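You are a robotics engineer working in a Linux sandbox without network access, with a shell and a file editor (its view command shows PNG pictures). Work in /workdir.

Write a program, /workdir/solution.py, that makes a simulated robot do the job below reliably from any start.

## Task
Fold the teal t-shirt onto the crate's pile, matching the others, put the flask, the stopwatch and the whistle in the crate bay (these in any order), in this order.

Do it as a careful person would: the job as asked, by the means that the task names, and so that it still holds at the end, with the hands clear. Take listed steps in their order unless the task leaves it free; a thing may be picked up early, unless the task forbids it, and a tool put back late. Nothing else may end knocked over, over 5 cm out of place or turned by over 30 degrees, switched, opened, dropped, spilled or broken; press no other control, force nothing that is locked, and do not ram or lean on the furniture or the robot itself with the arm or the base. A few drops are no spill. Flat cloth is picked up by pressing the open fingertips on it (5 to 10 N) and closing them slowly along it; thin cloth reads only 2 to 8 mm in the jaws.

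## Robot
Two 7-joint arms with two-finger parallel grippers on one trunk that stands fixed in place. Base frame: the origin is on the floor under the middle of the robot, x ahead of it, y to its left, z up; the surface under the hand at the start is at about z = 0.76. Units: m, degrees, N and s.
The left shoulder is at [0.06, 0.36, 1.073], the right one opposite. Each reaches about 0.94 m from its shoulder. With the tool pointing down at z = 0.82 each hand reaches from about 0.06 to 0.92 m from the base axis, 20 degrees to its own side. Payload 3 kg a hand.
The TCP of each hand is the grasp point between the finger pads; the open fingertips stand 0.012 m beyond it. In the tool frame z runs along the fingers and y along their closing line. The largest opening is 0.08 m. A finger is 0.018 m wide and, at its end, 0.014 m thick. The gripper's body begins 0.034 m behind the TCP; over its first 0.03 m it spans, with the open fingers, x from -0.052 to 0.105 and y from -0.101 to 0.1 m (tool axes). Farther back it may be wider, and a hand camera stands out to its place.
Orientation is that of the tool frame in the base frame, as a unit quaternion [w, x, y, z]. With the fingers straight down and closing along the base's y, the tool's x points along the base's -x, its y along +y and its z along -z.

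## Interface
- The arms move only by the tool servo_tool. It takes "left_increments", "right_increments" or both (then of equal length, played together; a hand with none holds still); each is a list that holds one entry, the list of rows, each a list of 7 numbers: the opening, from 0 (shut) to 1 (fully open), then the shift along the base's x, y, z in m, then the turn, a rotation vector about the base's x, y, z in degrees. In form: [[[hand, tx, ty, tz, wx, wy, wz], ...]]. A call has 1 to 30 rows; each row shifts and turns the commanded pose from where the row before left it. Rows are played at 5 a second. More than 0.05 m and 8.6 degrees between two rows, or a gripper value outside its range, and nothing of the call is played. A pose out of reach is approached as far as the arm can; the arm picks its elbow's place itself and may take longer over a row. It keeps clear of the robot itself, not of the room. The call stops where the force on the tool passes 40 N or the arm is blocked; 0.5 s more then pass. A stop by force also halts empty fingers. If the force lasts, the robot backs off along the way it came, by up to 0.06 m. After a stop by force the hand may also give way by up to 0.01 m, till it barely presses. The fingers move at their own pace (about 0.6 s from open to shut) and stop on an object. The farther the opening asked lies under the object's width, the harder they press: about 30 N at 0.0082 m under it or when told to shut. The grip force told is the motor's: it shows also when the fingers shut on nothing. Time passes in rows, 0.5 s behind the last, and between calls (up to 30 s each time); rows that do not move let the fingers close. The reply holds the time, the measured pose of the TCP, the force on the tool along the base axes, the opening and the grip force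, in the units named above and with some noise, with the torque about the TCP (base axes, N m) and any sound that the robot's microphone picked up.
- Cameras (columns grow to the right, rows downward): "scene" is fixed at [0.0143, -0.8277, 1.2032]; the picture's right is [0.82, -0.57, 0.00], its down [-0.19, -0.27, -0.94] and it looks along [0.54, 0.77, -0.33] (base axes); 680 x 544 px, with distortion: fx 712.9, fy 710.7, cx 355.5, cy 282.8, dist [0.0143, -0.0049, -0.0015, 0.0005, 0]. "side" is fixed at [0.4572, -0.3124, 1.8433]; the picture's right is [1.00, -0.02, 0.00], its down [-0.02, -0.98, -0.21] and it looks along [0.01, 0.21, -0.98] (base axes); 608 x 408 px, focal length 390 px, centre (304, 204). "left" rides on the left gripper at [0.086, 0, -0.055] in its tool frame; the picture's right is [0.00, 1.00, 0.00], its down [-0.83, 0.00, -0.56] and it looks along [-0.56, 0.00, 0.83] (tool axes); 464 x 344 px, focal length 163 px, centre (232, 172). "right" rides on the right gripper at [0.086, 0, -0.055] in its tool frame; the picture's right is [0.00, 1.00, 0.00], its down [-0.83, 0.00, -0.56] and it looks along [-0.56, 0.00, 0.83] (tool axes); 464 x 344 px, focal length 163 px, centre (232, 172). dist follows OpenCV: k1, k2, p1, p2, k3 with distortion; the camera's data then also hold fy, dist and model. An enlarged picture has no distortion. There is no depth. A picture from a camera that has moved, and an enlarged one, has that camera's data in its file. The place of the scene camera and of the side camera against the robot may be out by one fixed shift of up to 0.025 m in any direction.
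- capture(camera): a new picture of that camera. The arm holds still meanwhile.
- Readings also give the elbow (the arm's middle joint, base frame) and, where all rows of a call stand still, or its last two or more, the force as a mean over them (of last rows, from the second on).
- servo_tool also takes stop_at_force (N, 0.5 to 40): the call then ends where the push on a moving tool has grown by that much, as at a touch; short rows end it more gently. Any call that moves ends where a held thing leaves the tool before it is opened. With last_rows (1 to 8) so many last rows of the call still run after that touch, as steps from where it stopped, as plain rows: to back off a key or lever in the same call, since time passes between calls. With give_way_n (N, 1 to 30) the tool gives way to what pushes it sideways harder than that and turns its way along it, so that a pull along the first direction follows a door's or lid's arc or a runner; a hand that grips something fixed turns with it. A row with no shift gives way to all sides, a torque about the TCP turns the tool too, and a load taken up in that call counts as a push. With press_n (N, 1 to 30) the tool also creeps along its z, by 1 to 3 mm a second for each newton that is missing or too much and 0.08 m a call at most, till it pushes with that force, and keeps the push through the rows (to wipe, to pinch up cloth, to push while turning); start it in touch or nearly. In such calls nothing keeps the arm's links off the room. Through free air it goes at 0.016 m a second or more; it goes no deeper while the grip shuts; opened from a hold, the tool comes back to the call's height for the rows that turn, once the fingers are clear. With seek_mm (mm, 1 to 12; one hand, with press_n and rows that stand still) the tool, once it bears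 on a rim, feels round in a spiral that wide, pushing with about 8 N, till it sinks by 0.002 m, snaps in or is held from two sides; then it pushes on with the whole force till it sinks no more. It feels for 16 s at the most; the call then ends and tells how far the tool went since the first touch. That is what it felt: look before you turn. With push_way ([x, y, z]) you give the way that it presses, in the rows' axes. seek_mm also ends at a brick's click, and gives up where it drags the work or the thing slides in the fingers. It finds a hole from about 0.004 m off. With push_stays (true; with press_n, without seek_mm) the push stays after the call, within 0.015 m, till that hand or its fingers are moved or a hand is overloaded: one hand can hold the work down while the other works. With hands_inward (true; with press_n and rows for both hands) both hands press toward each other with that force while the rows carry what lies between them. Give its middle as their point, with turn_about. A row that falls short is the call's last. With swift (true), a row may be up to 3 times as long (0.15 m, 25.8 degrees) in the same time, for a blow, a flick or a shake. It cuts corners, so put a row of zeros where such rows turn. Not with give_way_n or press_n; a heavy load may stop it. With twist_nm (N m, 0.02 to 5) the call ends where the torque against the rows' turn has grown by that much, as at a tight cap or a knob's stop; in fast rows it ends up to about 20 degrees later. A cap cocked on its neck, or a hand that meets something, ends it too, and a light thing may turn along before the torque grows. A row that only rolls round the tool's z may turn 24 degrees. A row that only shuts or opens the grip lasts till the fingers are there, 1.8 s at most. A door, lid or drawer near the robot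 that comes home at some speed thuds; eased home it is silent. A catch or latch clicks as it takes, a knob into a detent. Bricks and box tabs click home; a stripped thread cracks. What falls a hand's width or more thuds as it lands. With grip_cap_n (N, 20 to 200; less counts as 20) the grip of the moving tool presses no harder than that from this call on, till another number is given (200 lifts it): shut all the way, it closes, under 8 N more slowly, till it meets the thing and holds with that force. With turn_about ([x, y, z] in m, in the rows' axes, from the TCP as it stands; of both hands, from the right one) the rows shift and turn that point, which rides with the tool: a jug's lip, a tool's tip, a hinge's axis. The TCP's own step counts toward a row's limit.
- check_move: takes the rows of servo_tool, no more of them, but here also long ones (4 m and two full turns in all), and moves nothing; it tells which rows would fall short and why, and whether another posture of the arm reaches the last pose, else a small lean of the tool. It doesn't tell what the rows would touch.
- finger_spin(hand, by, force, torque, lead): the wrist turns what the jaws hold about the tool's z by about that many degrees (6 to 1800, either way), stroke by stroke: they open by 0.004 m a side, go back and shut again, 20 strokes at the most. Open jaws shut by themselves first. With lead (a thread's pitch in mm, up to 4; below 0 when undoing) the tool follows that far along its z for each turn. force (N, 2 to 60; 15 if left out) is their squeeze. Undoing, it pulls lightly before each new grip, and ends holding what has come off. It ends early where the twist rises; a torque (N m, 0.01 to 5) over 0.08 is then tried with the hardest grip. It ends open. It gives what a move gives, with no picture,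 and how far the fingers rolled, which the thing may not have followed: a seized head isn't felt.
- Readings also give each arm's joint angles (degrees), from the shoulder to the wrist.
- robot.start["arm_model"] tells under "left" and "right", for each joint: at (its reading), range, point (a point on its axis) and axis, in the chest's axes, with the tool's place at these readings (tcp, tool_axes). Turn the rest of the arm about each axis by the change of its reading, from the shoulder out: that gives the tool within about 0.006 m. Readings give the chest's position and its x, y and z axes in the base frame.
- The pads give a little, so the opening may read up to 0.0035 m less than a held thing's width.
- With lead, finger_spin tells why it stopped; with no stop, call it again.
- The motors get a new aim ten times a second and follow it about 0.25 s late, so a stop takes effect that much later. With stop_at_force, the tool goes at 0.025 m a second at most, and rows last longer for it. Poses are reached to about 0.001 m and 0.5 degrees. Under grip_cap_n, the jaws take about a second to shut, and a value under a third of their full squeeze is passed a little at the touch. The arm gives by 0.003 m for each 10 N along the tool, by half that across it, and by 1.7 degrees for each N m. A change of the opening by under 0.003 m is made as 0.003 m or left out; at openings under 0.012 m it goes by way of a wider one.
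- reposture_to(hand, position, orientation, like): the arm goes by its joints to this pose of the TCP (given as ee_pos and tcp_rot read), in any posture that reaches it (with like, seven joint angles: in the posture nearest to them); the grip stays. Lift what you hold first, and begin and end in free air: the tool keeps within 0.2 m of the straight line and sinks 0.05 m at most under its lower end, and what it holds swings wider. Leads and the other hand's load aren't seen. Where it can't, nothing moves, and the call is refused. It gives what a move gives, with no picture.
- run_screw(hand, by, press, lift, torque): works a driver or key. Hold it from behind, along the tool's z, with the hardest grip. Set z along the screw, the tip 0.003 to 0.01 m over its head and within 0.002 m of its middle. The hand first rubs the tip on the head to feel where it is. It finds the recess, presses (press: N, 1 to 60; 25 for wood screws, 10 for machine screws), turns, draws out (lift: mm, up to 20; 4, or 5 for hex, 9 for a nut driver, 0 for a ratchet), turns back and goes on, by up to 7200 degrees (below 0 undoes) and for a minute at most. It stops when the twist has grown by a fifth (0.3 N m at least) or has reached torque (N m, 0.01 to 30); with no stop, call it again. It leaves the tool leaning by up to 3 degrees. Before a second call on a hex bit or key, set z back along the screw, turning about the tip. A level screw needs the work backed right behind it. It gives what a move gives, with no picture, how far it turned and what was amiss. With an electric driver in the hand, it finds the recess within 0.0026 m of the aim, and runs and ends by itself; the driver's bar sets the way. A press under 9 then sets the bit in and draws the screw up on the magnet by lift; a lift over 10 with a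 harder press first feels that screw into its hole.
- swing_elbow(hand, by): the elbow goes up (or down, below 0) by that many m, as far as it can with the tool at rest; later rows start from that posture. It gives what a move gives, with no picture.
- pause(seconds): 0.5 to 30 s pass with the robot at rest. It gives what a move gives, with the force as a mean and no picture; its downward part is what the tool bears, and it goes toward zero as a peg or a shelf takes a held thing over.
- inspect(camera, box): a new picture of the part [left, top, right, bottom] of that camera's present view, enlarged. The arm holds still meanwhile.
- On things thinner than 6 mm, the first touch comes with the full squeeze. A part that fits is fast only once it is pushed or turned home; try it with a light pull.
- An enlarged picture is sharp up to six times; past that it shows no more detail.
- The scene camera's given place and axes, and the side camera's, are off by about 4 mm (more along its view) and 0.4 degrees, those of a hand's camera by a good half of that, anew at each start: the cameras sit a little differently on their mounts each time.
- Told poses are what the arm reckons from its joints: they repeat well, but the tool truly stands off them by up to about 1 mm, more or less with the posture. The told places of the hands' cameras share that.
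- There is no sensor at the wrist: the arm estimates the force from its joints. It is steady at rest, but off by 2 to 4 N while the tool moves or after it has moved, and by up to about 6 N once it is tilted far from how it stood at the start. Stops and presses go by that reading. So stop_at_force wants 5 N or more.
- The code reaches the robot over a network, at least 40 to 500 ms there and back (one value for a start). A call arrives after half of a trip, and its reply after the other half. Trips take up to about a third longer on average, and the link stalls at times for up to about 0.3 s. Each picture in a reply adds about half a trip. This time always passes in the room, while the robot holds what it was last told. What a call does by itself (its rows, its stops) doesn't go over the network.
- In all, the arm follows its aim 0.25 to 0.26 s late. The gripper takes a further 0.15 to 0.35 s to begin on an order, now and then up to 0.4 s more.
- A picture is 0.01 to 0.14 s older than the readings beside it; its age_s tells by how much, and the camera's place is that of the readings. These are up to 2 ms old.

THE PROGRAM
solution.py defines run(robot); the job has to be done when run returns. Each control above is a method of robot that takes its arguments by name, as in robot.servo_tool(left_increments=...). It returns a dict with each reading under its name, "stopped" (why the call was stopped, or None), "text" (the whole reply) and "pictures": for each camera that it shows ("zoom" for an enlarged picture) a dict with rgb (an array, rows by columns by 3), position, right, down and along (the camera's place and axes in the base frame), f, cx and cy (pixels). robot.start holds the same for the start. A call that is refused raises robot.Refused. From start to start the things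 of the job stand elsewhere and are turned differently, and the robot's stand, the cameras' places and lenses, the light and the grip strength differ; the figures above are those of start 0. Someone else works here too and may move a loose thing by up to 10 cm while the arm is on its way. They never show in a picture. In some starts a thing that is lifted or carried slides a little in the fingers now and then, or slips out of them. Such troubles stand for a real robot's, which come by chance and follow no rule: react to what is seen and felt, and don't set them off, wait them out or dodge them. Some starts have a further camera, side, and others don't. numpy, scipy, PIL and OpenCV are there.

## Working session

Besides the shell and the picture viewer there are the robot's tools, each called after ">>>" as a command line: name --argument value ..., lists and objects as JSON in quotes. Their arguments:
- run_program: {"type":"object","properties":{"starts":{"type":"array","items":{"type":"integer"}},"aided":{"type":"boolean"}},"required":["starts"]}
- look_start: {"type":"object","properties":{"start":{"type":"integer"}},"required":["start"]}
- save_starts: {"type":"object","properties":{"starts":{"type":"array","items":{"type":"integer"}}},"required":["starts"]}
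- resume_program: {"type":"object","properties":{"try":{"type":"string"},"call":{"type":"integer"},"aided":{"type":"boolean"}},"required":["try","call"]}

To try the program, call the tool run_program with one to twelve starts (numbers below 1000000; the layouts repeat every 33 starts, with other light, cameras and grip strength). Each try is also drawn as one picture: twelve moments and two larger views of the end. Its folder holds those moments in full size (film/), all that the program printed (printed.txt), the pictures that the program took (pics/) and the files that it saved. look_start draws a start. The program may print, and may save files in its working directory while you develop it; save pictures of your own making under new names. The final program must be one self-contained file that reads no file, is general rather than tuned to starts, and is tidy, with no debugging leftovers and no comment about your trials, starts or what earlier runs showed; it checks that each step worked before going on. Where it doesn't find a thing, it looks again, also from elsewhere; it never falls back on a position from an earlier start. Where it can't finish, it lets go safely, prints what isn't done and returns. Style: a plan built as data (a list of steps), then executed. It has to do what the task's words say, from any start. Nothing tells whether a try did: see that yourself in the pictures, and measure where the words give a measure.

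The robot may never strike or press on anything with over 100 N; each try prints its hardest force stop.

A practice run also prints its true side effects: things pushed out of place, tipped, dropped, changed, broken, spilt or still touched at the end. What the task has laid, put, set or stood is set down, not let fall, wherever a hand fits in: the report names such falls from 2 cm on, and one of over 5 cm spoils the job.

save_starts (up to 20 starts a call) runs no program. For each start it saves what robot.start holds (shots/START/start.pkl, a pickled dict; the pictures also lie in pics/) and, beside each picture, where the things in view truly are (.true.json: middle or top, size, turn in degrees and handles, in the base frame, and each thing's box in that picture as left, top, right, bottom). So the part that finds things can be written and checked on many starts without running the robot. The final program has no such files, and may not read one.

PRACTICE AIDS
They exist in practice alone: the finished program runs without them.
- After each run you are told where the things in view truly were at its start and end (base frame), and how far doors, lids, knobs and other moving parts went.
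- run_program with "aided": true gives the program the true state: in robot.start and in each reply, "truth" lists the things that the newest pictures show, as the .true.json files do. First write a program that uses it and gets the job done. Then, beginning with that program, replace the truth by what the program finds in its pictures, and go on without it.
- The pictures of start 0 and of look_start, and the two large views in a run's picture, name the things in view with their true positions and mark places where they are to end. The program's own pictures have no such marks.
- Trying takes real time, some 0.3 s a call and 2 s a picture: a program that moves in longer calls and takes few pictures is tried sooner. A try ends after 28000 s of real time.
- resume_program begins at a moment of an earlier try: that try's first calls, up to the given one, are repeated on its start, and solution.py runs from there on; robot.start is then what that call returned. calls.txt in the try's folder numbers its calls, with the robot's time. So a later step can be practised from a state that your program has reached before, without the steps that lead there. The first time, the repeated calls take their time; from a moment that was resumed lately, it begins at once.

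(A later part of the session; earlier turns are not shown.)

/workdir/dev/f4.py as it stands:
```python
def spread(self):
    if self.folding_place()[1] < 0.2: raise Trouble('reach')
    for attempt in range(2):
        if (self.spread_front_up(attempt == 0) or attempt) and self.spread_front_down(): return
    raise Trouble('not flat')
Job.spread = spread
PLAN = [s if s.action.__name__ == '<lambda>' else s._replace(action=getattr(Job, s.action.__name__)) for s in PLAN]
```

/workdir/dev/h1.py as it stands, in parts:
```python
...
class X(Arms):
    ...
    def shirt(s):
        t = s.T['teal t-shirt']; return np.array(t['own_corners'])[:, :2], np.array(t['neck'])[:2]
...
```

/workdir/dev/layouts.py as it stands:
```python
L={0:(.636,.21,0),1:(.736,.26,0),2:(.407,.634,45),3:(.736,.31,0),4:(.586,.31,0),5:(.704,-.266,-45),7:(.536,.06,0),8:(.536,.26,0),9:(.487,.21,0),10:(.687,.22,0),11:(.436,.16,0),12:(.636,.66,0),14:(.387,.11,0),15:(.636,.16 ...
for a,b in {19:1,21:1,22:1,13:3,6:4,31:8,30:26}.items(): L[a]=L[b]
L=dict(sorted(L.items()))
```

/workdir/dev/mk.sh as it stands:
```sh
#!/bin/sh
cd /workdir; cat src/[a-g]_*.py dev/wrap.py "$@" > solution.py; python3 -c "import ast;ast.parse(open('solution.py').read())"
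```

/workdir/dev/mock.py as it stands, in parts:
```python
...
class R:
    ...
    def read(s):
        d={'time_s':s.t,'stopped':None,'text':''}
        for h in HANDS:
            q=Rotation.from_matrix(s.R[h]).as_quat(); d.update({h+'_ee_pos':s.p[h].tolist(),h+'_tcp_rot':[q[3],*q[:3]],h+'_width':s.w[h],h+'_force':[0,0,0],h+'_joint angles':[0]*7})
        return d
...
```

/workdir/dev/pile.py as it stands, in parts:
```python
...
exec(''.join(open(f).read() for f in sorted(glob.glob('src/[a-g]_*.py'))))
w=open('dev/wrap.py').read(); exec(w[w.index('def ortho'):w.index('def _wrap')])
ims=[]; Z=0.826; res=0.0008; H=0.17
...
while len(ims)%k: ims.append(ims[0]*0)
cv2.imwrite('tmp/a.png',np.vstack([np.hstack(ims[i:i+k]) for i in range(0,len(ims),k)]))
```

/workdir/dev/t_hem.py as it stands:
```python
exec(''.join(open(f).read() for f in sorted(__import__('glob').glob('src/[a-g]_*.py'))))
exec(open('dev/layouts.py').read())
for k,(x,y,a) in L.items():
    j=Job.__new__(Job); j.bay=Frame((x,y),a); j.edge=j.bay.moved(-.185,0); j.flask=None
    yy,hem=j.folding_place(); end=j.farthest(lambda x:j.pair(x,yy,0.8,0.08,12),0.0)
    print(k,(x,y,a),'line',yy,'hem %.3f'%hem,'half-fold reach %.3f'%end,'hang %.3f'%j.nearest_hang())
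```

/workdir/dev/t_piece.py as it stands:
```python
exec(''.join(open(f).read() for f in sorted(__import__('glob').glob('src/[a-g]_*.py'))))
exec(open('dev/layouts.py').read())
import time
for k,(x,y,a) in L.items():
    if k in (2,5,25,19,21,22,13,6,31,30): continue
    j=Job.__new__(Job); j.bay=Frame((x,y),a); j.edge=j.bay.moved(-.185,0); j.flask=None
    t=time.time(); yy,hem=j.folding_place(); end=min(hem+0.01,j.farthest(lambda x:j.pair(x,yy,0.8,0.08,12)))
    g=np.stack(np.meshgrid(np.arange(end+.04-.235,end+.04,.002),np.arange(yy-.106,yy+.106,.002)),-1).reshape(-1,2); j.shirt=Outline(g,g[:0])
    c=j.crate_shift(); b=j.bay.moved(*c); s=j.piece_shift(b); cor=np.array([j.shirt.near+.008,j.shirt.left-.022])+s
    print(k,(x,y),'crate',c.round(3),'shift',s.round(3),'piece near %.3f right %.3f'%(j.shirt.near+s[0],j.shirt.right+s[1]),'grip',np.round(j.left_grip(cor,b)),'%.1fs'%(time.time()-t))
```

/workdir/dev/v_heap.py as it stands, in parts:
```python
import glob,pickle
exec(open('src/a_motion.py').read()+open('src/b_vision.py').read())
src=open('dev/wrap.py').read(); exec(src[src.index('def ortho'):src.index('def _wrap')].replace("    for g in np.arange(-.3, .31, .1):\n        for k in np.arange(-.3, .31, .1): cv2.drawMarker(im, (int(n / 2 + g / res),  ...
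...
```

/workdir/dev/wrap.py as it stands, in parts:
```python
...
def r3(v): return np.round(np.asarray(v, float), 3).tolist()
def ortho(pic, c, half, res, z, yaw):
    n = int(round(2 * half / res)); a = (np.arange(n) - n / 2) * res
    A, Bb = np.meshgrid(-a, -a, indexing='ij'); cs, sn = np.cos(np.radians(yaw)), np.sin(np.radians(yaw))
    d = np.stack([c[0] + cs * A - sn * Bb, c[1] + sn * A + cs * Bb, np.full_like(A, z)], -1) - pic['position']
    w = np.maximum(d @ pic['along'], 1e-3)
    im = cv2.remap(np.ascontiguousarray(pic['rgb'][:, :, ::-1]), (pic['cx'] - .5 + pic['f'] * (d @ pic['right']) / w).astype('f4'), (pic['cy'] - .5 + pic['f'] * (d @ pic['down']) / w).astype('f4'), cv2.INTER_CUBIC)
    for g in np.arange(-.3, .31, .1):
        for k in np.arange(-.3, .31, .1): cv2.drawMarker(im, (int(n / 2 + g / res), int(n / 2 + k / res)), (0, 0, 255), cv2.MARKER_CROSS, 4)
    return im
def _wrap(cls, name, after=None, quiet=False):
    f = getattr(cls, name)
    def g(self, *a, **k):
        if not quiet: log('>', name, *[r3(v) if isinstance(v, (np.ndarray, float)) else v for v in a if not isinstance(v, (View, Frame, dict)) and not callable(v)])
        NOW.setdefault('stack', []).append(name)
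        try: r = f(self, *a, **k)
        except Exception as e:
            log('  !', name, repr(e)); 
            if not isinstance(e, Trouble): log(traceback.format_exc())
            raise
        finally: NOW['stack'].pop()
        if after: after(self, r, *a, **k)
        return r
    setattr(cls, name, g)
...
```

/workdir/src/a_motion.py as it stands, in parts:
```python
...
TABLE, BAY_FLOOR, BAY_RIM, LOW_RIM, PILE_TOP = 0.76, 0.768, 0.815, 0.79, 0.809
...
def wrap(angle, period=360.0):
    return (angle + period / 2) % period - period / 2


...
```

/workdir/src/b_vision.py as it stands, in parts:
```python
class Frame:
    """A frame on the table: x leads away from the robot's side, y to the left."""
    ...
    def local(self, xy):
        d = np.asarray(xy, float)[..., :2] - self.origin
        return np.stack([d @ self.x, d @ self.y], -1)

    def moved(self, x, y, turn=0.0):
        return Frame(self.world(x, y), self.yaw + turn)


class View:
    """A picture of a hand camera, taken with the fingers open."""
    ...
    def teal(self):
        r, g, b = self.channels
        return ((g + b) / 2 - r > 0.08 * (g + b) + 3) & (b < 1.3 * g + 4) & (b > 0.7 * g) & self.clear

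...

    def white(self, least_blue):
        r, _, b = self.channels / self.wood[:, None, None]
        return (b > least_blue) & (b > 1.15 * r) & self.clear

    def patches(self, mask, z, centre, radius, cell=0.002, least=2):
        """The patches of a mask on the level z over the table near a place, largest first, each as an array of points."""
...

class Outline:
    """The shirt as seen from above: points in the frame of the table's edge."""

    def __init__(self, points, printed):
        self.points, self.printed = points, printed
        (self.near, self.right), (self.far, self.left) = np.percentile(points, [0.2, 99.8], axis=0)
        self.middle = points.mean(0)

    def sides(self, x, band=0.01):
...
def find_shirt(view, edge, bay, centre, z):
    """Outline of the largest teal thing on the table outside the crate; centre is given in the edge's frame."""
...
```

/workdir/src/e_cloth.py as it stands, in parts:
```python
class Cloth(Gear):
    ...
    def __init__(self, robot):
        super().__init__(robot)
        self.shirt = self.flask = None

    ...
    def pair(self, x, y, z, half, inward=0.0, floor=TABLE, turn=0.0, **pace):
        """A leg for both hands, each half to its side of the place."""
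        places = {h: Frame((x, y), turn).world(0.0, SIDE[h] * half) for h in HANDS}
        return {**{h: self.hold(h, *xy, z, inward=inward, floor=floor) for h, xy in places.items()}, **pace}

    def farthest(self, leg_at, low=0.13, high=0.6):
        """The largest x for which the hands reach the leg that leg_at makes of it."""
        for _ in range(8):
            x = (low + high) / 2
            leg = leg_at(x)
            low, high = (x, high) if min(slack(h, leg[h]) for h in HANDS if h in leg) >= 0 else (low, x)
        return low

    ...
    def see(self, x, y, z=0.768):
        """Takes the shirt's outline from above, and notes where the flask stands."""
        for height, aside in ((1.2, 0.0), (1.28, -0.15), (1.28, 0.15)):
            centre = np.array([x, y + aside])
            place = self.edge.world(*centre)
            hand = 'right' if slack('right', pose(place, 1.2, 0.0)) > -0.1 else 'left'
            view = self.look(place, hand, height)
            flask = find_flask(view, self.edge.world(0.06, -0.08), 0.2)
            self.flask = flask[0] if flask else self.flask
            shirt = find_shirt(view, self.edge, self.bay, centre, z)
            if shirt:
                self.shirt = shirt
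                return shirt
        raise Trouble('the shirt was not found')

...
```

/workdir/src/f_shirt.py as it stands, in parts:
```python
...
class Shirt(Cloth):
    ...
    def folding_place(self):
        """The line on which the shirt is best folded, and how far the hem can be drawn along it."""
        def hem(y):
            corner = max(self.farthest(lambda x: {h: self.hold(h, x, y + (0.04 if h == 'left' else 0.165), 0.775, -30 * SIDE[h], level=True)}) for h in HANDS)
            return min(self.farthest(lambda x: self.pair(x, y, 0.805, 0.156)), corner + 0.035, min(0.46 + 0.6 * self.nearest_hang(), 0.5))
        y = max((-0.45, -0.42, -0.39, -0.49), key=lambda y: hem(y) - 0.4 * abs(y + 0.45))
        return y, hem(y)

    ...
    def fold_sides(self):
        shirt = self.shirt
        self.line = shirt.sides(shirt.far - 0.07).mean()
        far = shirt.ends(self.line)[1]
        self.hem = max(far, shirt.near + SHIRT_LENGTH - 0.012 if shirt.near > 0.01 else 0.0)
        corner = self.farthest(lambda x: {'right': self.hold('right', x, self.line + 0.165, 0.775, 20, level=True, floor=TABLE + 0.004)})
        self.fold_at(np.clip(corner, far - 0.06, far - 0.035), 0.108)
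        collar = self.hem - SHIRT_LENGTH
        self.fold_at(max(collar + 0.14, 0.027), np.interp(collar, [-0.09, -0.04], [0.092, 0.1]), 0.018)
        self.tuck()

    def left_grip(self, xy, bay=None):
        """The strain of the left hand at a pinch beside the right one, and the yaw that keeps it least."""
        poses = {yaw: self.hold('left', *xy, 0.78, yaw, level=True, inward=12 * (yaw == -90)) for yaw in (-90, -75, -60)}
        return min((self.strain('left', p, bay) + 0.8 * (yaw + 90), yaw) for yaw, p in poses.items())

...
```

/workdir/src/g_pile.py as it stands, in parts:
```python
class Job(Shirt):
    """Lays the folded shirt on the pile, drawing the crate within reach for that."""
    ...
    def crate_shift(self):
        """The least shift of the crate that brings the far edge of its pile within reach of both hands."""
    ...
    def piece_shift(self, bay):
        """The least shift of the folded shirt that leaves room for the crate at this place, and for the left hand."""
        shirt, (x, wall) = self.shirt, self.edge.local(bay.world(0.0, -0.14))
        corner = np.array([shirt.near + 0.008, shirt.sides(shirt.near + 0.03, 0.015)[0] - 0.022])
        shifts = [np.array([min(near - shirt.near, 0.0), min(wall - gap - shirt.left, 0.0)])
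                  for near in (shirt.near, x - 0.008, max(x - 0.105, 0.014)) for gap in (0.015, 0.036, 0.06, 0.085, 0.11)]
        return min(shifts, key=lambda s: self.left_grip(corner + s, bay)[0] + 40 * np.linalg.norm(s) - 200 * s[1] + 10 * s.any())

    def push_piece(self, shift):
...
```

```bash
cd /workdir && python3 - <<'E'
p='src/f_shirt.py'; s=open(p).read()
s=s.replace("far - 0.035), 0.108)","far - 0.035), 0.105)")
s=s.replace("""        y = max((-0.45, -0.42, -0.39, -0.49), key=lambda y: hem(y) - 0.4 * abs(y + 0.45))
""","""

        def merit(y):
            return min(hem(y), self.farthest(lambda x: self.pair(x, y, 0.8, 0.08, 12)) + 0.05) - 0.4 * abs(y + 0.45)
        y = max((-0.45, -0.42, -0.39, -0.49), key=merit)
""").replace("0.5))\n\n\n        def merit","0.5))\n\n        def merit")
open(p,'w').write(s)
E
python3 dev/t_hem.py | awk '{printf "%s | ", $0; if (NR%2==0) print ""}' | sed 's/half-fold//g'; echo; awk '/> draw_crate/{p=1} /> return_crate/{p=0} p' runs/023_start78/log.txt | grep -v untw | cut -c13-170 | grep -v '^ *[0-9]*  [lr]'
```

```text
0 (0.636, 0.21, 0) line -0.39 hem 0.411  reach 0.368 hang 0.015 | 1 (0.736, 0.26, 0) line -0.42 hem 0.319  reach 0.277 hang 0.015 | 
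2 (0.407, 0.634, 45) line -0.45 hem 0.130  reach 0.115 hang 0.015 | 3 (0.736, 0.31, 0) line -0.45 hem 0.308  reach 0.288 hang 0.015 | 
4 (0.586, 0.31, 0) line -0.45 hem 0.459  reach 0.438 hang 0.015 | 5 (0.704, -0.266, -45) line -0.45 hem 0.132  reach 0.096 hang 0.015 | 
6 (0.586, 0.31, 0) line -0.45 hem 0.459  reach 0.438 hang 0.015 | 7 (0.536, 0.06, 0) line -0.39 hem 0.424  reach 0.352 hang 0.015 | 
8 (0.536, 0.26, 0) line -0.45 hem 0.469  reach 0.462 hang 0.015 | 9 (0.487, 0.21, 0) line -0.45 hem 0.474  reach 0.476 hang 0.023 | 
10 (0.687, 0.22, 0) line -0.39 hem 0.365  reach 0.323 hang 0.015 | 11 (0.436, 0.16, 0) line -0.45 hem 0.500  reach 0.485 hang 0.074 | 
12 (0.636, 0.66, 0) line -0.49 hem 0.416  reach 0.375 hang 0.015 | 13 (0.736, 0.31, 0) line -0.45 hem 0.308  reach 0.288 hang 0.015 | 
14 (0.387, 0.11, 0) line -0.45 hem 0.500  reach 0.492 hang 0.123 | 15 (0.636, 0.16, 0) line -0.39 hem 0.385  reach 0.338 hang 0.015 | 
16 (0.686, 0.26, 0) line -0.45 hem 0.358  reach 0.312 hang 0.015 | 17 (0.686, 0.21, 0) line -0.39 hem 0.361  reach 0.319 hang 0.015 | 
18 (0.486, 0.2, 0) line -0.45 hem 0.474  reach 0.471 hang 0.024 | 19 (0.736, 0.26, 0) line -0.42 hem 0.319  reach 0.277 hang 0.015 | 
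20 (0.436, 0.06, 0) line -0.39 hem 0.500  reach 0.452 hang 0.074 | 21 (0.736, 0.26, 0) line -0.42 hem 0.319  reach 0.277 hang 0.015 | 
22 (0.736, 0.26, 0) line -0.42 hem 0.319  reach 0.277 hang 0.015 | 23 (0.586, 0.21, 0) line -0.39 hem 0.462  reach 0.420 hang 0.015 | 
24 (0.686, 0.41, 0) line -0.42 hem 0.383  reach 0.391 hang 0.015 | 25 (0.74, -0.3, -45) line -0.45 hem 0.130  reach 0.047 hang 0.015 | 
26 (0.636, 0.26, 0) line -0.45 hem 0.407  reach 0.363 hang 0.015 | 27 (0.386, 0.01, 0) line -0.39 hem 0.500  reach 0.448 hang 0.124 | 
28 (0.436, -0.14, 0) line -0.39 hem 0.315  reach 0.166 hang 0.074 | 29 (0.436, 0.26, 0) line -0.45 hem 0.500  reach 0.562 hang 0.074 | 
30 (0.636, 0.26, 0) line -0.45 hem 0.407  reach 0.363 hang 0.015 | 31 (0.536, 0.26, 0) line -0.45 hem 0.469  reach 0.462 hang 0.015 | 
32 (0.486, 0.31, 0) line -0.45 hem 0.474  reach 0.537 hang 0.024 | 
> draw_crate
> crate_shift
= crate_shift [-0.1652212 -0.36     ]
> piece_shift
= piece_shift [ 0.    -0.165]
> push_piece [0.0, -0.169]
SEEN x [0.171, 0.423] y [-0.506, -0.745] sides [[-521, -743], [-512, -745], [-503, -743], [-545, -739], [-539, -735]] flask [0.065, 0.054] print 945 [0.313, -
> piece_shift
= piece_shift [ 0.        -0.0094407]
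> push_piece [0.0, -0.013]
SEEN x [0.168, 0.424] y [-0.514, -0.754] sides [[-530, -752], [-520, -754], [-512, -748], [-554, -744], [-546, -738]] flask [0.065, 0.054] print 955 [0.312, -
> slide_crate
> find_bay
bay [0.476, 0.302] 0.0
SEEN x [0.167, 0.423] y [-0.515, -0.753] sides [[-529, -755], [-519, -755], [-513, -747], [-555, -745], [-545, -738]] flask [0.065, 0.054] print 962 [0.312, -
> piece_shift
= piece_shift [ 0.         -0.00036467]
> piece_shift
= piece_shift [ 0.         -0.00036467]
> lay_on_pile
PINCH left w0.0070 z0.7797 lean[0. 0.] yaw-75 right w0.0073 z0.7823 lean[ 0. 12.] yaw90
PINCH left w0.0084 z0.7792 lean[0. 0.] yaw-75 right w0.0084 z0.7820 lean[ 0. 12.] yaw90
> check_pile
```

```bash
cd /workdir && python3 - <<'E'
p='src/b_vision.py'; s=open(p).read()
s=s.replace('''class Outline:''','''def find_clutter(view, centre):
    """Points, 1 cm apart, of the larger things on the table that are neither wood nor cloth."""
    mask = view.white(0.6, 1.35) & ~ndimage.binary_dilation(ndimage.binary_fill_holes(view.teal()), iterations=2)
    return np.concatenate([np.zeros((0, 2)), *view.patches(mask, TABLE + 0.015, centre, 0.45, 0.01)])


class Outline:''')
s=s.replace('''    def white(self, least_blue):
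        r, _, b = self.channels / self.wood[:, None, None]
        return (b > least_blue) & (b > 1.15 * r) & self.clear''','''    def white(self, least_blue, over_red=1.15):
        r, _, b = self.channels / self.wood[:, None, None]
        return (b > least_blue) & (b > over_red * r) & self.clear''')
open(p,'w').write(s)
p='src/e_cloth.py'; s=open(p).read()
s=s.replace("self.shirt = self.flask = None","self.shirt = self.flask = self.clutter = None")
s=s.replace("                self.shirt = shirt\n","                self.shirt, self.clutter = shirt, self.edge.local(find_clutter(view, place))\n")
s=s.replace("and notes where the flask stands.","and notes where the flask and other things stand.")
open(p,'w').write(s)
p='src/g_pile.py'; s=open(p).read()
s=s.replace('''        return min(shifts, key=lambda s: self.left_grip(corner + s, bay)[0] + 40 * np.linalg.norm(s) - 200 * s[1] + 10 * s.any())
''','''
        def cost(shift):
            beyond = self.clutter - shift - [shirt.far, shirt.right]
            met = ((beyond[:, 0] < 0) & (beyond[:, 1] > 0) & (self.clutter[:, 1] < shirt.right)).sum()
            return self.left_grip(corner + shift, bay)[0] + 40 * np.linalg.norm(shift) - 200 * shift[1] + 10 * shift.any() + met
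        return min(shifts, key=cost)
''')
open(p,'w').write(s)
E
cat > dev/t_clut.py <<'E'
import glob,pickle
exec(''.join(open(f).read() for f in sorted(glob.glob('src/[a-g]_*.py'))))
w=open('dev/wrap.py').read(); exec(w[w.index('def ortho'):w.index('def _wrap')])
ims=[]
for f in sorted(glob.glob('runs/02[013]_*/*_fold_in_half.pkl')):
    d=pickle.load(open(f,'rb')); j=Job.__new__(Job); j.bay=Frame(*d['bay']); j.edge=Frame(*d['edge']); j.flask=None; v=View(d['pic'],j.edge)
    j.shirt=find_shirt(v,j.edge,j.bay,j.edge.local(d['xy']),0.778); j.clutter=C=j.edge.local(find_clutter(v,d['xy']))
    if 'start45' in f: continue
    c=j.crate_shift(); sh=j.piece_shift(j.bay.moved(*c)); R=C[(C[:,1]<-0.55)&(C[:,0]<0.45)]
    print(f[5:17],c.round(3),sh.round(3),'near %.3f right %.3f'%(j.shirt.near+sh[0],j.shirt.right+sh[1]),len(C),len(R) and (R[:,0].min().round(2),R[:,1].max().round(2)))
    im=ortho(d['pic'],d['xy'],.45,.003,.775,j.edge.yaw)
    for p in C-j.edge.local(d['xy']): im[int(150-p[0]/.003)%300,int(150-p[1]/.003)%300]=(255,0,255)
    ims.append(im)
while len(ims)%5: ims.append(ims[0]*0)
cv2.imwrite('tmp/a.png',np.vstack([np.hstack(ims[i:i+5]) for i in range(0,len(ims),5)]))
E
python3 dev/t_clut.py
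```

```text
020_start0/0 [-0.015 -0.18 ] [-0.099 -0.07 ] near 0.066 right -0.560 242 (np.float64(0.27), np.float64(-0.74))
020_start10/ [-0.096 -0.32 ] [-0.105 -0.239] near 0.014 right -0.750 208 (np.float64(0.26), np.float64(-0.75))
020_start19/ [-0.124 -0.32 ] [-0.031 -0.186] near 0.050 right -0.718 305 (np.float64(0.28), np.float64(-0.74))
020_start27/ [0. 0.] [0. 0.] near 0.205 right -0.539 609 (np.float64(0.27), np.float64(-0.74))
020_start29/ [0. 0.] [0. 0.] near 0.305 right -0.559 387 (np.float64(0.28), np.float64(-0.74))
020_start4/0 [ 0.   -0.18] [-0.069 -0.015] near 0.175 right -0.568 359 (np.float64(0.28), np.float64(-0.73))
021_start34/ [-0.129 -0.32 ] [-0.025 -0.188] near 0.050 right -0.708 296 (np.float64(0.27), np.float64(-0.74))
021_start36/ [-0.106 -0.32 ] [-0.017 -0.154] near 0.073 right -0.712 345 (np.float64(0.28), np.float64(-0.74))
021_start39/ [-0.015 -0.18 ] [-0.175  0.   ] near 0.067 right -0.558 506 (np.float64(0.27), np.float64(-0.74))
021_start50/ [-0.095 -0.32 ] [-0.101 -0.227] near 0.014 right -0.724 230 (np.float64(0.27), np.float64(-0.74))
021_start62/ [0. 0.] [0. 0.] near 0.299 right -0.562 1025 (np.float64(0.27), np.float64(-0.73))
023_start40/ [0. 0.] [0. 0.] near 0.150 right -0.506 229 (np.float64(0.26), np.float64(-0.74))
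023_start48/ [ 0.   -0.14] [-0.054 -0.034] near 0.085 right -0.518 237 (np.float64(0.28), np.float64(-0.73))
023_start57/ [-0.087 -0.32 ] [-0.117 -0.183] near 0.086 right -0.705 954 (np.float64(0.27), np.float64(-0.74))
023_start78/ [-0.165 -0.36 ] [-0.161 -0.26 ] near 0.015 right -0.848 362 (np.float64(0.27), np.float64(-0.74))
```

View /workdir/tmp/a.png

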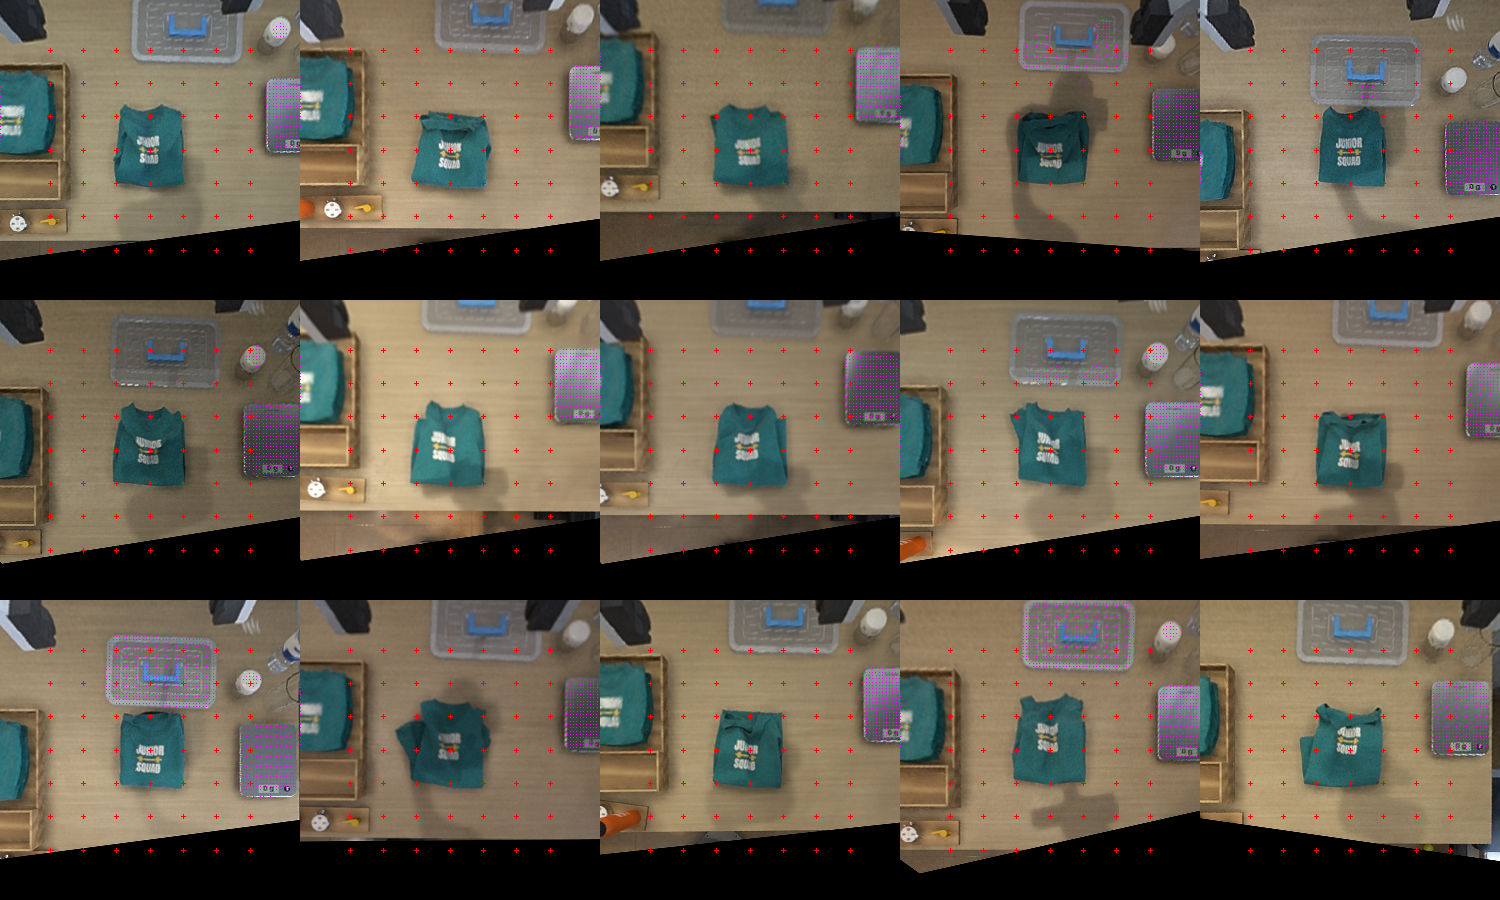

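```bash
cd /workdir && python3 - <<'E'
p='src/g_pile.py'; s=open(p).read()
a=s.index("        shifts = [np.array([min(near"); b=s.index("\n\n        def cost(shift)")
s=s[:a]+'''        shifts = [np.array([min(near - shirt.near, 0.0), min(wall - gap - corner[1], wall - 0.012 - shirt.left, 0.0)])
                  for near in (shirt.near, x - 0.008, max(x - 0.105, 0.022)) for gap in (0.037, 0.057, 0.082, 0.107, 0.132)]'''+s[b:]
open(p,'w').write(s)
E
python3 dev/t_clut.py | cut -c1-80; sed -i 's/j.flask=None$/j.flask=None; j.clutter=np.stack(np.meshgrid(np.arange(.27,.49,.01),np.arange(-.9,-.735,.01)),-1).reshape(-1,2)/' dev/t_piece.py; python3 dev/t_piece.py | grep -v 'shift \[0. 0.\]' | cut -c1-130; sh dev/mk.sh dev/f4.py && python3 dev/mock.py 2>&1 | tail -3
```

```text
020_start0/0 [-0.015 -0.18 ] [ 0.    -0.067] near 0.165 right -0.557 242 (np.flo
020_start10/ [-0.096 -0.32 ] [-0.097 -0.241] near 0.022 right -0.752 208 (np.flo
020_start19/ [-0.124 -0.32 ] [-0.031 -0.183] near 0.050 right -0.715 305 (np.flo
020_start27/ [0. 0.] [0. 0.] near 0.205 right -0.539 609 (np.float64(0.27), np.f
020_start29/ [0. 0.] [0. 0.] near 0.305 right -0.559 387 (np.float64(0.28), np.f
020_start4/0 [ 0.   -0.18] [-0.069 -0.014] near 0.175 right -0.567 359 (np.float
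021_start34/ [-0.129 -0.32 ] [-0.025 -0.189] near 0.050 right -0.709 296 (np.flo
021_start36/ [-0.106 -0.32 ] [-0.017 -0.155] near 0.073 right -0.713 345 (np.flo
021_start39/ [-0.015 -0.18 ] [-0.175  0.   ] near 0.067 right -0.558 506 (np.flo
021_start50/ [-0.095 -0.32 ] [-0.093 -0.202] near 0.022 right -0.699 230 (np.flo
021_start62/ [0. 0.] [0. 0.] near 0.299 right -0.562 1025 (np.float64(0.27), np.
023_start40/ [0. 0.] [0. 0.] near 0.150 right -0.506 229 (np.float64(0.26), np.f
023_start48/ [ 0.   -0.14] [-0.054 -0.033] near 0.085 right -0.517 237 (np.float
023_start57/ [-0.087 -0.32 ] [-0.117 -0.182] near 0.086 right -0.704 954 (np.flo
023_start78/ [-0.165 -0.36 ] [-0.154 -0.179] near 0.022 right -0.767 362 (np.flo
0 (0.636, 0.21) crate [-0.015 -0.18 ] shift [ 0.    -0.069] piece near 0.174 right -0.565 grip [ 12. -90.] 1.1s
1 (0.736, 0.26) crate [-0.124 -0.32 ] shift [-0.029 -0.181] piece near 0.053 right -0.707 grip [ 16. -90.] 1.2s
3 (0.736, 0.31) crate [-0.107 -0.32 ] shift [-0.022 -0.151] piece near 0.070 right -0.707 grip [ 12. -90.] 1.1s
4 (0.586, 0.31) crate [ 0.   -0.18] shift [-0.066 -0.011] piece near 0.177 right -0.567 grip [ 12. -90.] 0.9s
10 (0.687, 0.22) crate [-0.091 -0.32 ] shift [-0.106 -0.209] piece near 0.022 right -0.705 grip [ 24. -90.] 1.2s
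12 (0.636, 0.66) crate [-0.158 -0.36 ] shift [-0.157 -0.149] piece near 0.022 right -0.745 grip [ 12. -90.] 1.1s
15 (0.636, 0.16) crate [ 0.   -0.16] shift [-0.062 -0.049] piece near 0.080 right -0.545 grip [ 12. -90.] 1.0s
16 (0.686, 0.26) crate [-0.073 -0.32 ] shift [-0.015 -0.151] piece near 0.104 right -0.707 grip [ 16. -90.] 1.2s
17 (0.686, 0.21) crate [-0.095 -0.32 ] shift [-0.102 -0.209] piece near 0.022 right -0.705 grip [ 37. -90.] 1.2s
23 (0.586, 0.21) crate [ 0.   -0.08] shift [-0.143  0.   ] piece near 0.080 right -0.496 grip [ 12. -90.] 0.6s
24 (0.686, 0.41) crate [-0.087 -0.32 ] shift [-0.107 -0.181] piece near 0.090 right -0.707 grip [ 12. -90.] 1.2s
26 (0.636, 0.26) crate [-0.015 -0.18 ] shift [ 0.    -0.011] piece near 0.168 right -0.567 grip [ 12. -90.] 1.0s
  File "<string>", line 1154, in g
  File "<string>", line 1101, in check_pile
Trouble: the shirt does not match the pile
```

```bash
cd /workdir && for f in runs/0*/log.txt; do awk -v f=$f '/> [a-z_]+/{if ($3==">" && $4!="folding_place") last=$4} /left the tool/ && !/STOPPED/{print f, last, substr($0,12,70)}' $f; done | cut -c6-140 | tail -40
```

```text
013_start29/log.txt take_sleeves      24 stopped in row 13 (left hand): the held thing left the tool; t
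014_start29/log.txt bring_back      13 stopped in row 7 (left hand): the held thing left the tool; th
015_start10/log.txt spread_front_down      27 stopped in row 27 (left hand): the held thing left the tool; t
015_start29/log.txt fold_in_half      22 stopped in row 4 (left hand): the held thing left the tool; th
020_start19/log.txt lay_on_pile      11 stopped in row 9 (right hand): the held thing left the tool; t
021_start39/log.txt lay_on_pile      11 stopped in row 9 (right hand): the held thing left the tool; t
021_start45/log.txt hitch      11 stopped in row 9 (left hand): the held thing left the tool; th
021_start45/log.txt hitch      11 stopped in row 8 (right hand): the held thing left the tool; t
023_start40/log.txt hitch      11 stopped in row 9 (left hand): the held thing left the tool; th
023_start48/log.txt pick      4 stopped in row 4 (left hand): the held thing left the tool; the
```

>>> run_program --starts '[111,73,81,90,86,66]'

```text
start 111: the program ran to its end; ended at 469 s after 197 calls; force stops 0; side effects: none; picture: runs/024_start111/film.png
truly, at the start (base frame, m): teal t-shirt middle [0.576, 0.059, 0.79], its own corners (two of the hem, then the upper outer ends) [[0.498, 0.079, 0.762], [0.565, 0.03, 0.765], [0.565, -0.026, 0.761], [0.52, 0.148, 0.761]], the middle of its top edge [0.676, 0.035, 0.769], 18% lying open; flask middle [0.51, 0.716, 0.836], turned -98.0 degrees; crate bay top [0.636, 0.66, 0.768], turned -90.0 degrees; stopwatch middle [0.511, 0.626, 0.778], turned -90.0 degrees; whistle middle [0.508, 0.536, 0.778], turned -78.0 degrees; kitchen scale tare button middle [0.744, -0.215, 0.779], slid to -0.0 (shut 0.0, open 0.002); gear board middle [0.51, 0.623, 0.764], turned -90.0 degrees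; kitchen scale middle [0.83, -0.16, 0.769], turned -90.0 degrees
truly, at the end (base frame, m): teal t-shirt middle [0.834, 0.67, 0.824], its own corners (two of the hem, then the upper outer ends) [[0.949, 0.677, 0.823], [0.953, 0.629, 0.823], [0.84, 0.609, 0.821], [0.844, 0.734, 0.821]], the middle of its top edge [0.942, 0.669, 0.828], 27% lying open; flask middle [0.642, 0.758, 0.835], turned -134.0 degrees; crate bay top [0.649, 0.658, 0.768], turned -88.0 degrees; stopwatch middle [0.653, 0.624, 0.777], turned -124.0 degrees; whistle middle [0.663, 0.573, 0.777], turned -164.0 degrees; squad crate middle [0.793, 0.663, 0.787], turned -88.0 degrees; folded teal t-shirt middle [0.845, 0.67, 0.799], turned -87.0 degrees; gear board middle [0.51, 0.623, 0.764], turned -90.0 degrees; folded teal t-shirt middle [0.843, 0.666, 0.778], turned -89.0 degrees
truly, parts that move: kitchen scale tare button slides from 0 (shut) to 2 (open) mm: -0 at the start, -0 to -0 on the way, -0 at the end; dial turns from 0 (shut) to 355 (open) degrees: 0 at the start, 0 to 0 on the way, 0 at the end; table box carry handle turns from 0 (shut) to 92 (open) degrees: -0 at the start, -0 to -0 on the way, -0 at the end; table box right latch turns from 0 (shut) to 150 (open) degrees: 148 at the start, 148 to 148 on the way, 148 at the end

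start 73: the program ran to its end; ended at 429 s after 158 calls; force stops 0; side effects: none; picture: runs/024_start73/film.png
truly, at the start (base frame, m): teal t-shirt middle [0.465, -0.539, 0.79], its own corners (two of the hem, then the upper outer ends) [[0.386, -0.528, 0.762], [0.458, -0.569, 0.765], [0.464, -0.626, 0.761], [0.4, -0.457, 0.761]], the middle of its top edge [0.567, -0.552, 0.769], 18% lying open; flask middle [0.41, 0.132, 0.836], turned -99.0 degrees; crate bay top [0.536, 0.06, 0.768], turned -90.0 degrees; stopwatch middle [0.41, 0.042, 0.778], turned -91.0 degrees; whistle middle [0.405, -0.048, 0.778], turned -79.0 degrees; gear board middle [0.409, 0.039, 0.764], turned -91.0 degrees; squad crate middle [0.68, 0.06, 0.787], turned -90.0 degrees
truly, at the end (base frame, m): teal t-shirt middle [0.722, 0.064, 0.824], its own corners (two of the hem, then the upper outer ends) [[0.837, 0.102, 0.812], [0.779, 0.04, 0.831], [0.779, -0.009, 0.834], [0.685, 0.152, 0.82]], the middle of its top edge [0.845, 0.099, 0.812], 28% lying open; flask middle [0.534, 0.162, 0.835], turned -66.0 degrees; crate bay top [0.536, 0.06, 0.768], turned -90.0 degrees; stopwatch middle [0.537, 0.027, 0.777], turned -128.0 degrees; whistle middle [0.521, -0.03, 0.777], turned 15.0 degrees; squad crate middle [0.68, 0.06, 0.787], turned -90.0 degrees; gear board middle [0.409, 0.039, 0.764], turned -91.0 degrees; folded teal t-shirt middle [0.732, 0.064, 0.799], turned -89.0 degrees; folded teal t-shirt middle [0.73, 0.061, 0.778], turned -91.0 degrees
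truly, parts that move: table box right latch turns from 0 (shut) to 150 (open) degrees: 148 at the start, 148 to 148 on the way, 148 at the end; kitchen scale tare button slides from 0 (shut) to 2 (open) mm: -0 at the start, -0 to -0 on the way, -0 at the end; dial turns from 0 (shut) to 355 (open) degrees: 0 at the start, 0 to 0 on the way, 0 at the end; table box carry handle turns from 0 (shut) to 92 (open) degrees: -0 at the start, -0 to -0 on the way, -0 at the end

start 81: the program ran to its end; ended at 398 s after 169 calls; force stops 0; side effects: none; picture: runs/024_start81/film.png
truly, at the start (base frame, m): teal t-shirt middle [0.571, -0.525, 0.79], its own corners (two of the hem, then the upper outer ends) [[0.493, -0.505, 0.762], [0.56, -0.554, 0.765], [0.559, -0.611, 0.761], [0.516, -0.436, 0.761]], the middle of its top edge [0.67, -0.55, 0.769], 18% lying open; flask middle [0.498, 0.123, 0.836], turned 74.0 degrees; crate bay top [0.636, 0.16, 0.768], turned -90.0 degrees; stopwatch middle [0.51, 0.212, 0.778], turned 81.0 degrees; whistle middle [0.527, 0.3, 0.778], turned 94.0 degrees; gear board middle [0.512, 0.215, 0.764], turned 82.0 degrees; squad crate middle [0.78, 0.16, 0.787], turned -90.0 degrees; table box right latch middle [0.594, 0.544, 0.879], turned to 148.0 degrees (shut 0.0, open 150.0); folded teal t-shirt middle [0.832, 0.164, 0.799], turned -89.0 degrees; folded teal t-shirt middle [0.83, 0.161, 0.778], turned -91.0 degrees
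truly, at the end (base frame, m): teal t-shirt middle [0.82, 0.161, 0.824], its own corners (two of the hem, then the upper outer ends) [[0.906, 0.23, 0.836], [0.907, 0.128, 0.826], [0.855, 0.173, 0.822], [0.821, 0.235, 0.83]], the middle of its top edge [0.936, 0.164, 0.813], 27% lying open; flask middle [0.641, 0.257, 0.835], turned 103.0 degrees; crate bay top [0.643, 0.158, 0.768], turned -90.0 degrees; stopwatch middle [0.637, 0.126, 0.777], turned 46.0 degrees; whistle middle [0.633, 0.063, 0.777], turned 17.0 degrees; squad crate middle [0.787, 0.158, 0.787], turned -90.0 degrees; gear board middle [0.512, 0.215, 0.764], turned 82.0 degrees; folded teal t-shirt middle [0.839, 0.162, 0.799], turned -89.0 degrees; folded teal t-shirt middle [0.837, 0.159, 0.778], turned -91.0 degrees
truly, parts that move: table box right latch turns from 0 (shut) to 150 (open) degrees: 148 at the start, 148 to 148 on the way, 148 at the end; kitchen scale tare button slides from 0 (shut) to 2 (open) mm: -0 at the start, -0 to -0 on the way, -0 at the end; dial turns from 0 (shut) to 355 (open) degrees: 0 at the start, 0 to 0 on the way, 0 at the end; table box carry handle turns from 0 (shut) to 92 (open) degrees: -0 at the start, -0 to -0 on the way, -0 at the end

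start 90: the program ran to its end; ended at 415 s after 173 calls; force stops 0; side effects: none; picture: runs/024_start90/film.png
truly, at the start (base frame, m): teal t-shirt middle [0.631, -0.195, 0.79], its own corners (two of the hem, then the upper outer ends) [[0.553, -0.178, 0.762], [0.621, -0.224, 0.765], [0.624, -0.281, 0.761], [0.571, -0.108, 0.761]], the middle of its top edge [0.732, -0.214, 0.769], 18% lying open; flask middle [0.554, 0.496, 0.836], turned -98.0 degrees; crate bay top [0.686, 0.41, 0.768], turned -90.0 degrees; stopwatch middle [0.555, 0.406, 0.778], turned -90.0 degrees; whistle middle [0.551, 0.316, 0.778], turned -78.0 degrees; gear board middle [0.553, 0.403, 0.764], turned -90.0 degrees; squad crate middle [0.83, 0.41, 0.787], turned -90.0 degrees; table box right latch middle [0.723, 0.786, 0.879], turned to 148.0 degrees (shut 0.0, open 150.0); folded teal t-shirt middle [0.882, 0.414, 0.799], turned -89.0 degrees; folded teal t-shirt middle [0.88, 0.411, 0.778], turned -91.0 degrees
truly, at the end (base frame, m): teal t-shirt middle [0.885, 0.415, 0.823], its own corners (two of the hem, then the upper outer ends) [[0.964, 0.433, 0.819], [0.992, 0.379, 0.819], [0.919, 0.376, 0.825], [0.901, 0.424, 0.819]], the middle of its top edge [0.995, 0.427, 0.818], 27% lying open; flask middle [0.694, 0.509, 0.835], turned -112.0 degrees; crate bay top [0.695, 0.41, 0.768], turned -89.0 degrees; stopwatch middle [0.705, 0.376, 0.777], turned -128.0 degrees; whistle middle [0.716, 0.326, 0.777], turned -164.0 degrees; squad crate middle [0.839, 0.411, 0.787], turned -89.0 degrees; gear board middle [0.553, 0.403, 0.764], turned -90.0 degrees; folded teal t-shirt middle [0.891, 0.417, 0.799], turned -89.0 degrees; folded teal t-shirt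 middle [0.888, 0.414, 0.778], turned -90.0 degrees; table box right latch middle [0.723, 0.786, 0.879], turned to 148.0 degrees (shut 0.0, open 150.0)
truly, parts that move: table box right latch turns from 0 (shut) to 150 (open) degrees: 148 at the start, 148 to 148 on the way, 148 at the end; dial turns from 0 (shut) to 355 (open) degrees: 0 at the start, 0 to 0 on the way, 0 at the end; table box carry handle turns from 0 (shut) to 92 (open) degrees: -0 at the start, -0 to -0 on the way, -0 at the end; kitchen scale tare button slides from 0 (shut) to 2 (open) mm: -0 at the start, -0 to -0 on the way, -0 at the end

start 86: the program ran to its end; ended at 410 s after 171 calls; force stops 0; side effects: none; picture: runs/024_start86/film.png
truly, at the start (base frame, m): teal t-shirt middle [0.421, -0.547, 0.79], its own corners (two of the hem, then the upper outer ends) [[0.344, -0.525, 0.762], [0.409, -0.576, 0.765], [0.407, -0.633, 0.761], [0.368, -0.457, 0.761]], the middle of its top edge [0.52, -0.574, 0.769], 18% lying open; flask middle [0.308, 0.163, 0.836], turned -99.0 degrees; crate bay top [0.436, 0.06, 0.768], turned -90.0 degrees; stopwatch middle [0.308, 0.073, 0.778], turned -91.0 degrees; whistle middle [0.304, -0.016, 0.778], turned -79.0 degrees; folded teal t-shirt middle [0.632, 0.064, 0.799], turned -89.0 degrees; folded teal t-shirt middle [0.63, 0.061, 0.778], turned -91.0 degrees; squad crate middle [0.58, 0.06, 0.787], turned -90.0 degrees; gear board middle [0.307, 0.07, 0.764], turned -91.0 degrees
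truly, at the end (base frame, m): teal t-shirt middle [0.619, 0.063, 0.824], its own corners (two of the hem, then the upper outer ends) [[0.736, 0.098, 0.815], [0.72, -0.006, 0.817], [0.663, -0.048, 0.829], [0.612, 0.119, 0.819]], the middle of its top edge [0.742, 0.1, 0.832], 27% lying open; flask middle [0.433, 0.159, 0.835], turned -60.0 degrees; crate bay top [0.436, 0.06, 0.768], turned -90.0 degrees; stopwatch middle [0.436, 0.025, 0.777], turned -135.0 degrees; whistle middle [0.425, -0.031, 0.777], turned 17.0 degrees; squad crate middle [0.58, 0.06, 0.787], turned -90.0 degrees; folded teal t-shirt middle [0.632, 0.065, 0.799], turned -89.0 degrees; folded teal t-shirt middle [0.63, 0.061, 0.778], turned -91.0 degrees; gear board middle [0.307, 0.07, 0.764], turned -91.0 degrees
truly, parts that move: table box right latch turns from 0 (shut) to 150 (open) degrees: 148 at the start, 148 to 148 on the way, 148 at the end; table box left latch turns from 0 (shut) to 150 (open) degrees: 148 at the start, 148 to 148 on the way, 148 at the end; dial turns from 0 (shut) to 355 (open) degrees: 0 at the start, 0 to 0 on the way, 0 at the end; table box carry handle turns from 0 (shut) to 92 (open) degrees: -0 at the start, -0 to -0 on the way, -0 at the end; kitchen scale tare button slides from 0 (shut) to 2 (open) mm: -0 at the start, -0 to -0 on the way, -0 at the end

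start 66: the program ran to its end; ended at 411 s after 176 calls; force stops 0; side effects: none; picture: runs/024_start66/film.png
truly, at the start (base frame, m): teal t-shirt middle [0.562, -0.477, 0.79], its own corners (two of the hem, then the upper outer ends) [[0.487, -0.447, 0.762], [0.548, -0.504, 0.765], [0.54, -0.56, 0.761], [0.518, -0.382, 0.761]], the middle of its top edge [0.658, -0.513, 0.769], 18% lying open; flask middle [0.511, 0.302, 0.836], turned -97.0 degrees; crate bay top [0.636, 0.21, 0.768], turned -90.0 degrees; stopwatch middle [0.513, 0.212, 0.778], turned -89.0 degrees; whistle middle [0.511, 0.123, 0.778], turned -77.0 degrees; gear board middle [0.512, 0.209, 0.764], turned -89.0 degrees; squad crate middle [0.78, 0.21, 0.787], turned -90.0 degrees; folded teal t-shirt middle [0.832, 0.214, 0.799], turned -89.0 degrees; folded teal t-shirt middle [0.83, 0.211, 0.778], turned -91.0 degrees; table box right latch middle [0.588, 0.619, 0.879], turned to 148.0 degrees (shut 0.0, open 150.0)
truly, at the end (base frame, m): teal t-shirt middle [0.827, 0.219, 0.822], its own corners (two of the hem, then the upper outer ends) [[0.981, 0.255, 0.83], [0.97, 0.203, 0.827], [0.843, 0.222, 0.815], [0.766, 0.264, 0.818]], the middle of its top edge [0.914, 0.232, 0.819], 30% lying open; flask middle [0.643, 0.306, 0.835], turned -88.0 degrees; crate bay top [0.646, 0.209, 0.768], turned -89.0 degrees; stopwatch middle [0.651, 0.173, 0.777], turned -129.0 degrees; whistle middle [0.641, 0.115, 0.777], turned 19.0 degrees; squad crate middle [0.79, 0.211, 0.787], turned -89.0 degrees; folded teal t-shirt middle [0.842, 0.216, 0.799], turned -88.0 degrees; folded teal t-shirt middle [0.839, 0.213, 0.778], turned -90.0 degrees; gear board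 middle [0.512, 0.209, 0.764], turned -89.0 degrees
truly, parts that move: table box right latch turns from 0 (shut) to 150 (open) degrees: 148 at the start, 148 to 148 on the way, 148 at the end; kitchen scale tare button slides from 0 (shut) to 2 (open) mm: -0 at the start, -0 to -0 on the way, -0 at the end; dial turns from 0 (shut) to 355 (open) degrees: 0 at the start, 0 to 0 on the way, 0 at the end; table box carry handle turns from 0 (shut) to 92 (open) degrees: -0 at the start, -0 to -0 on the way, -0 at the end
```

```bash
cd /workdir; cp solution.py tmp/sol_024.py; python3 dev/pile.py 024
```

```text
024_start111 x [-122 -116  106  118] y [-112 -104  102  108] size [0.24 0.22] fill 0.87
024_start66 x [-128 -122  128  139] y [-108 -104  103  109] size [0.267 0.218] fill 0.88
024_start73 x [-120 -116  110  116] y [-106 -100  100  110] size [0.236 0.216] fill 0.93
024_start81 x [-135 -130   97  111] y [-112 -106   97  102] size [0.246 0.213] fill 0.88
024_start86 x [-121 -117  110  119] y [-120 -106   98  104] size [0.239 0.224] fill 0.86
024_start90 x [-126 -119  107  117] y [-116 -106  104  113] size [0.244 0.228] fill 0.87
```

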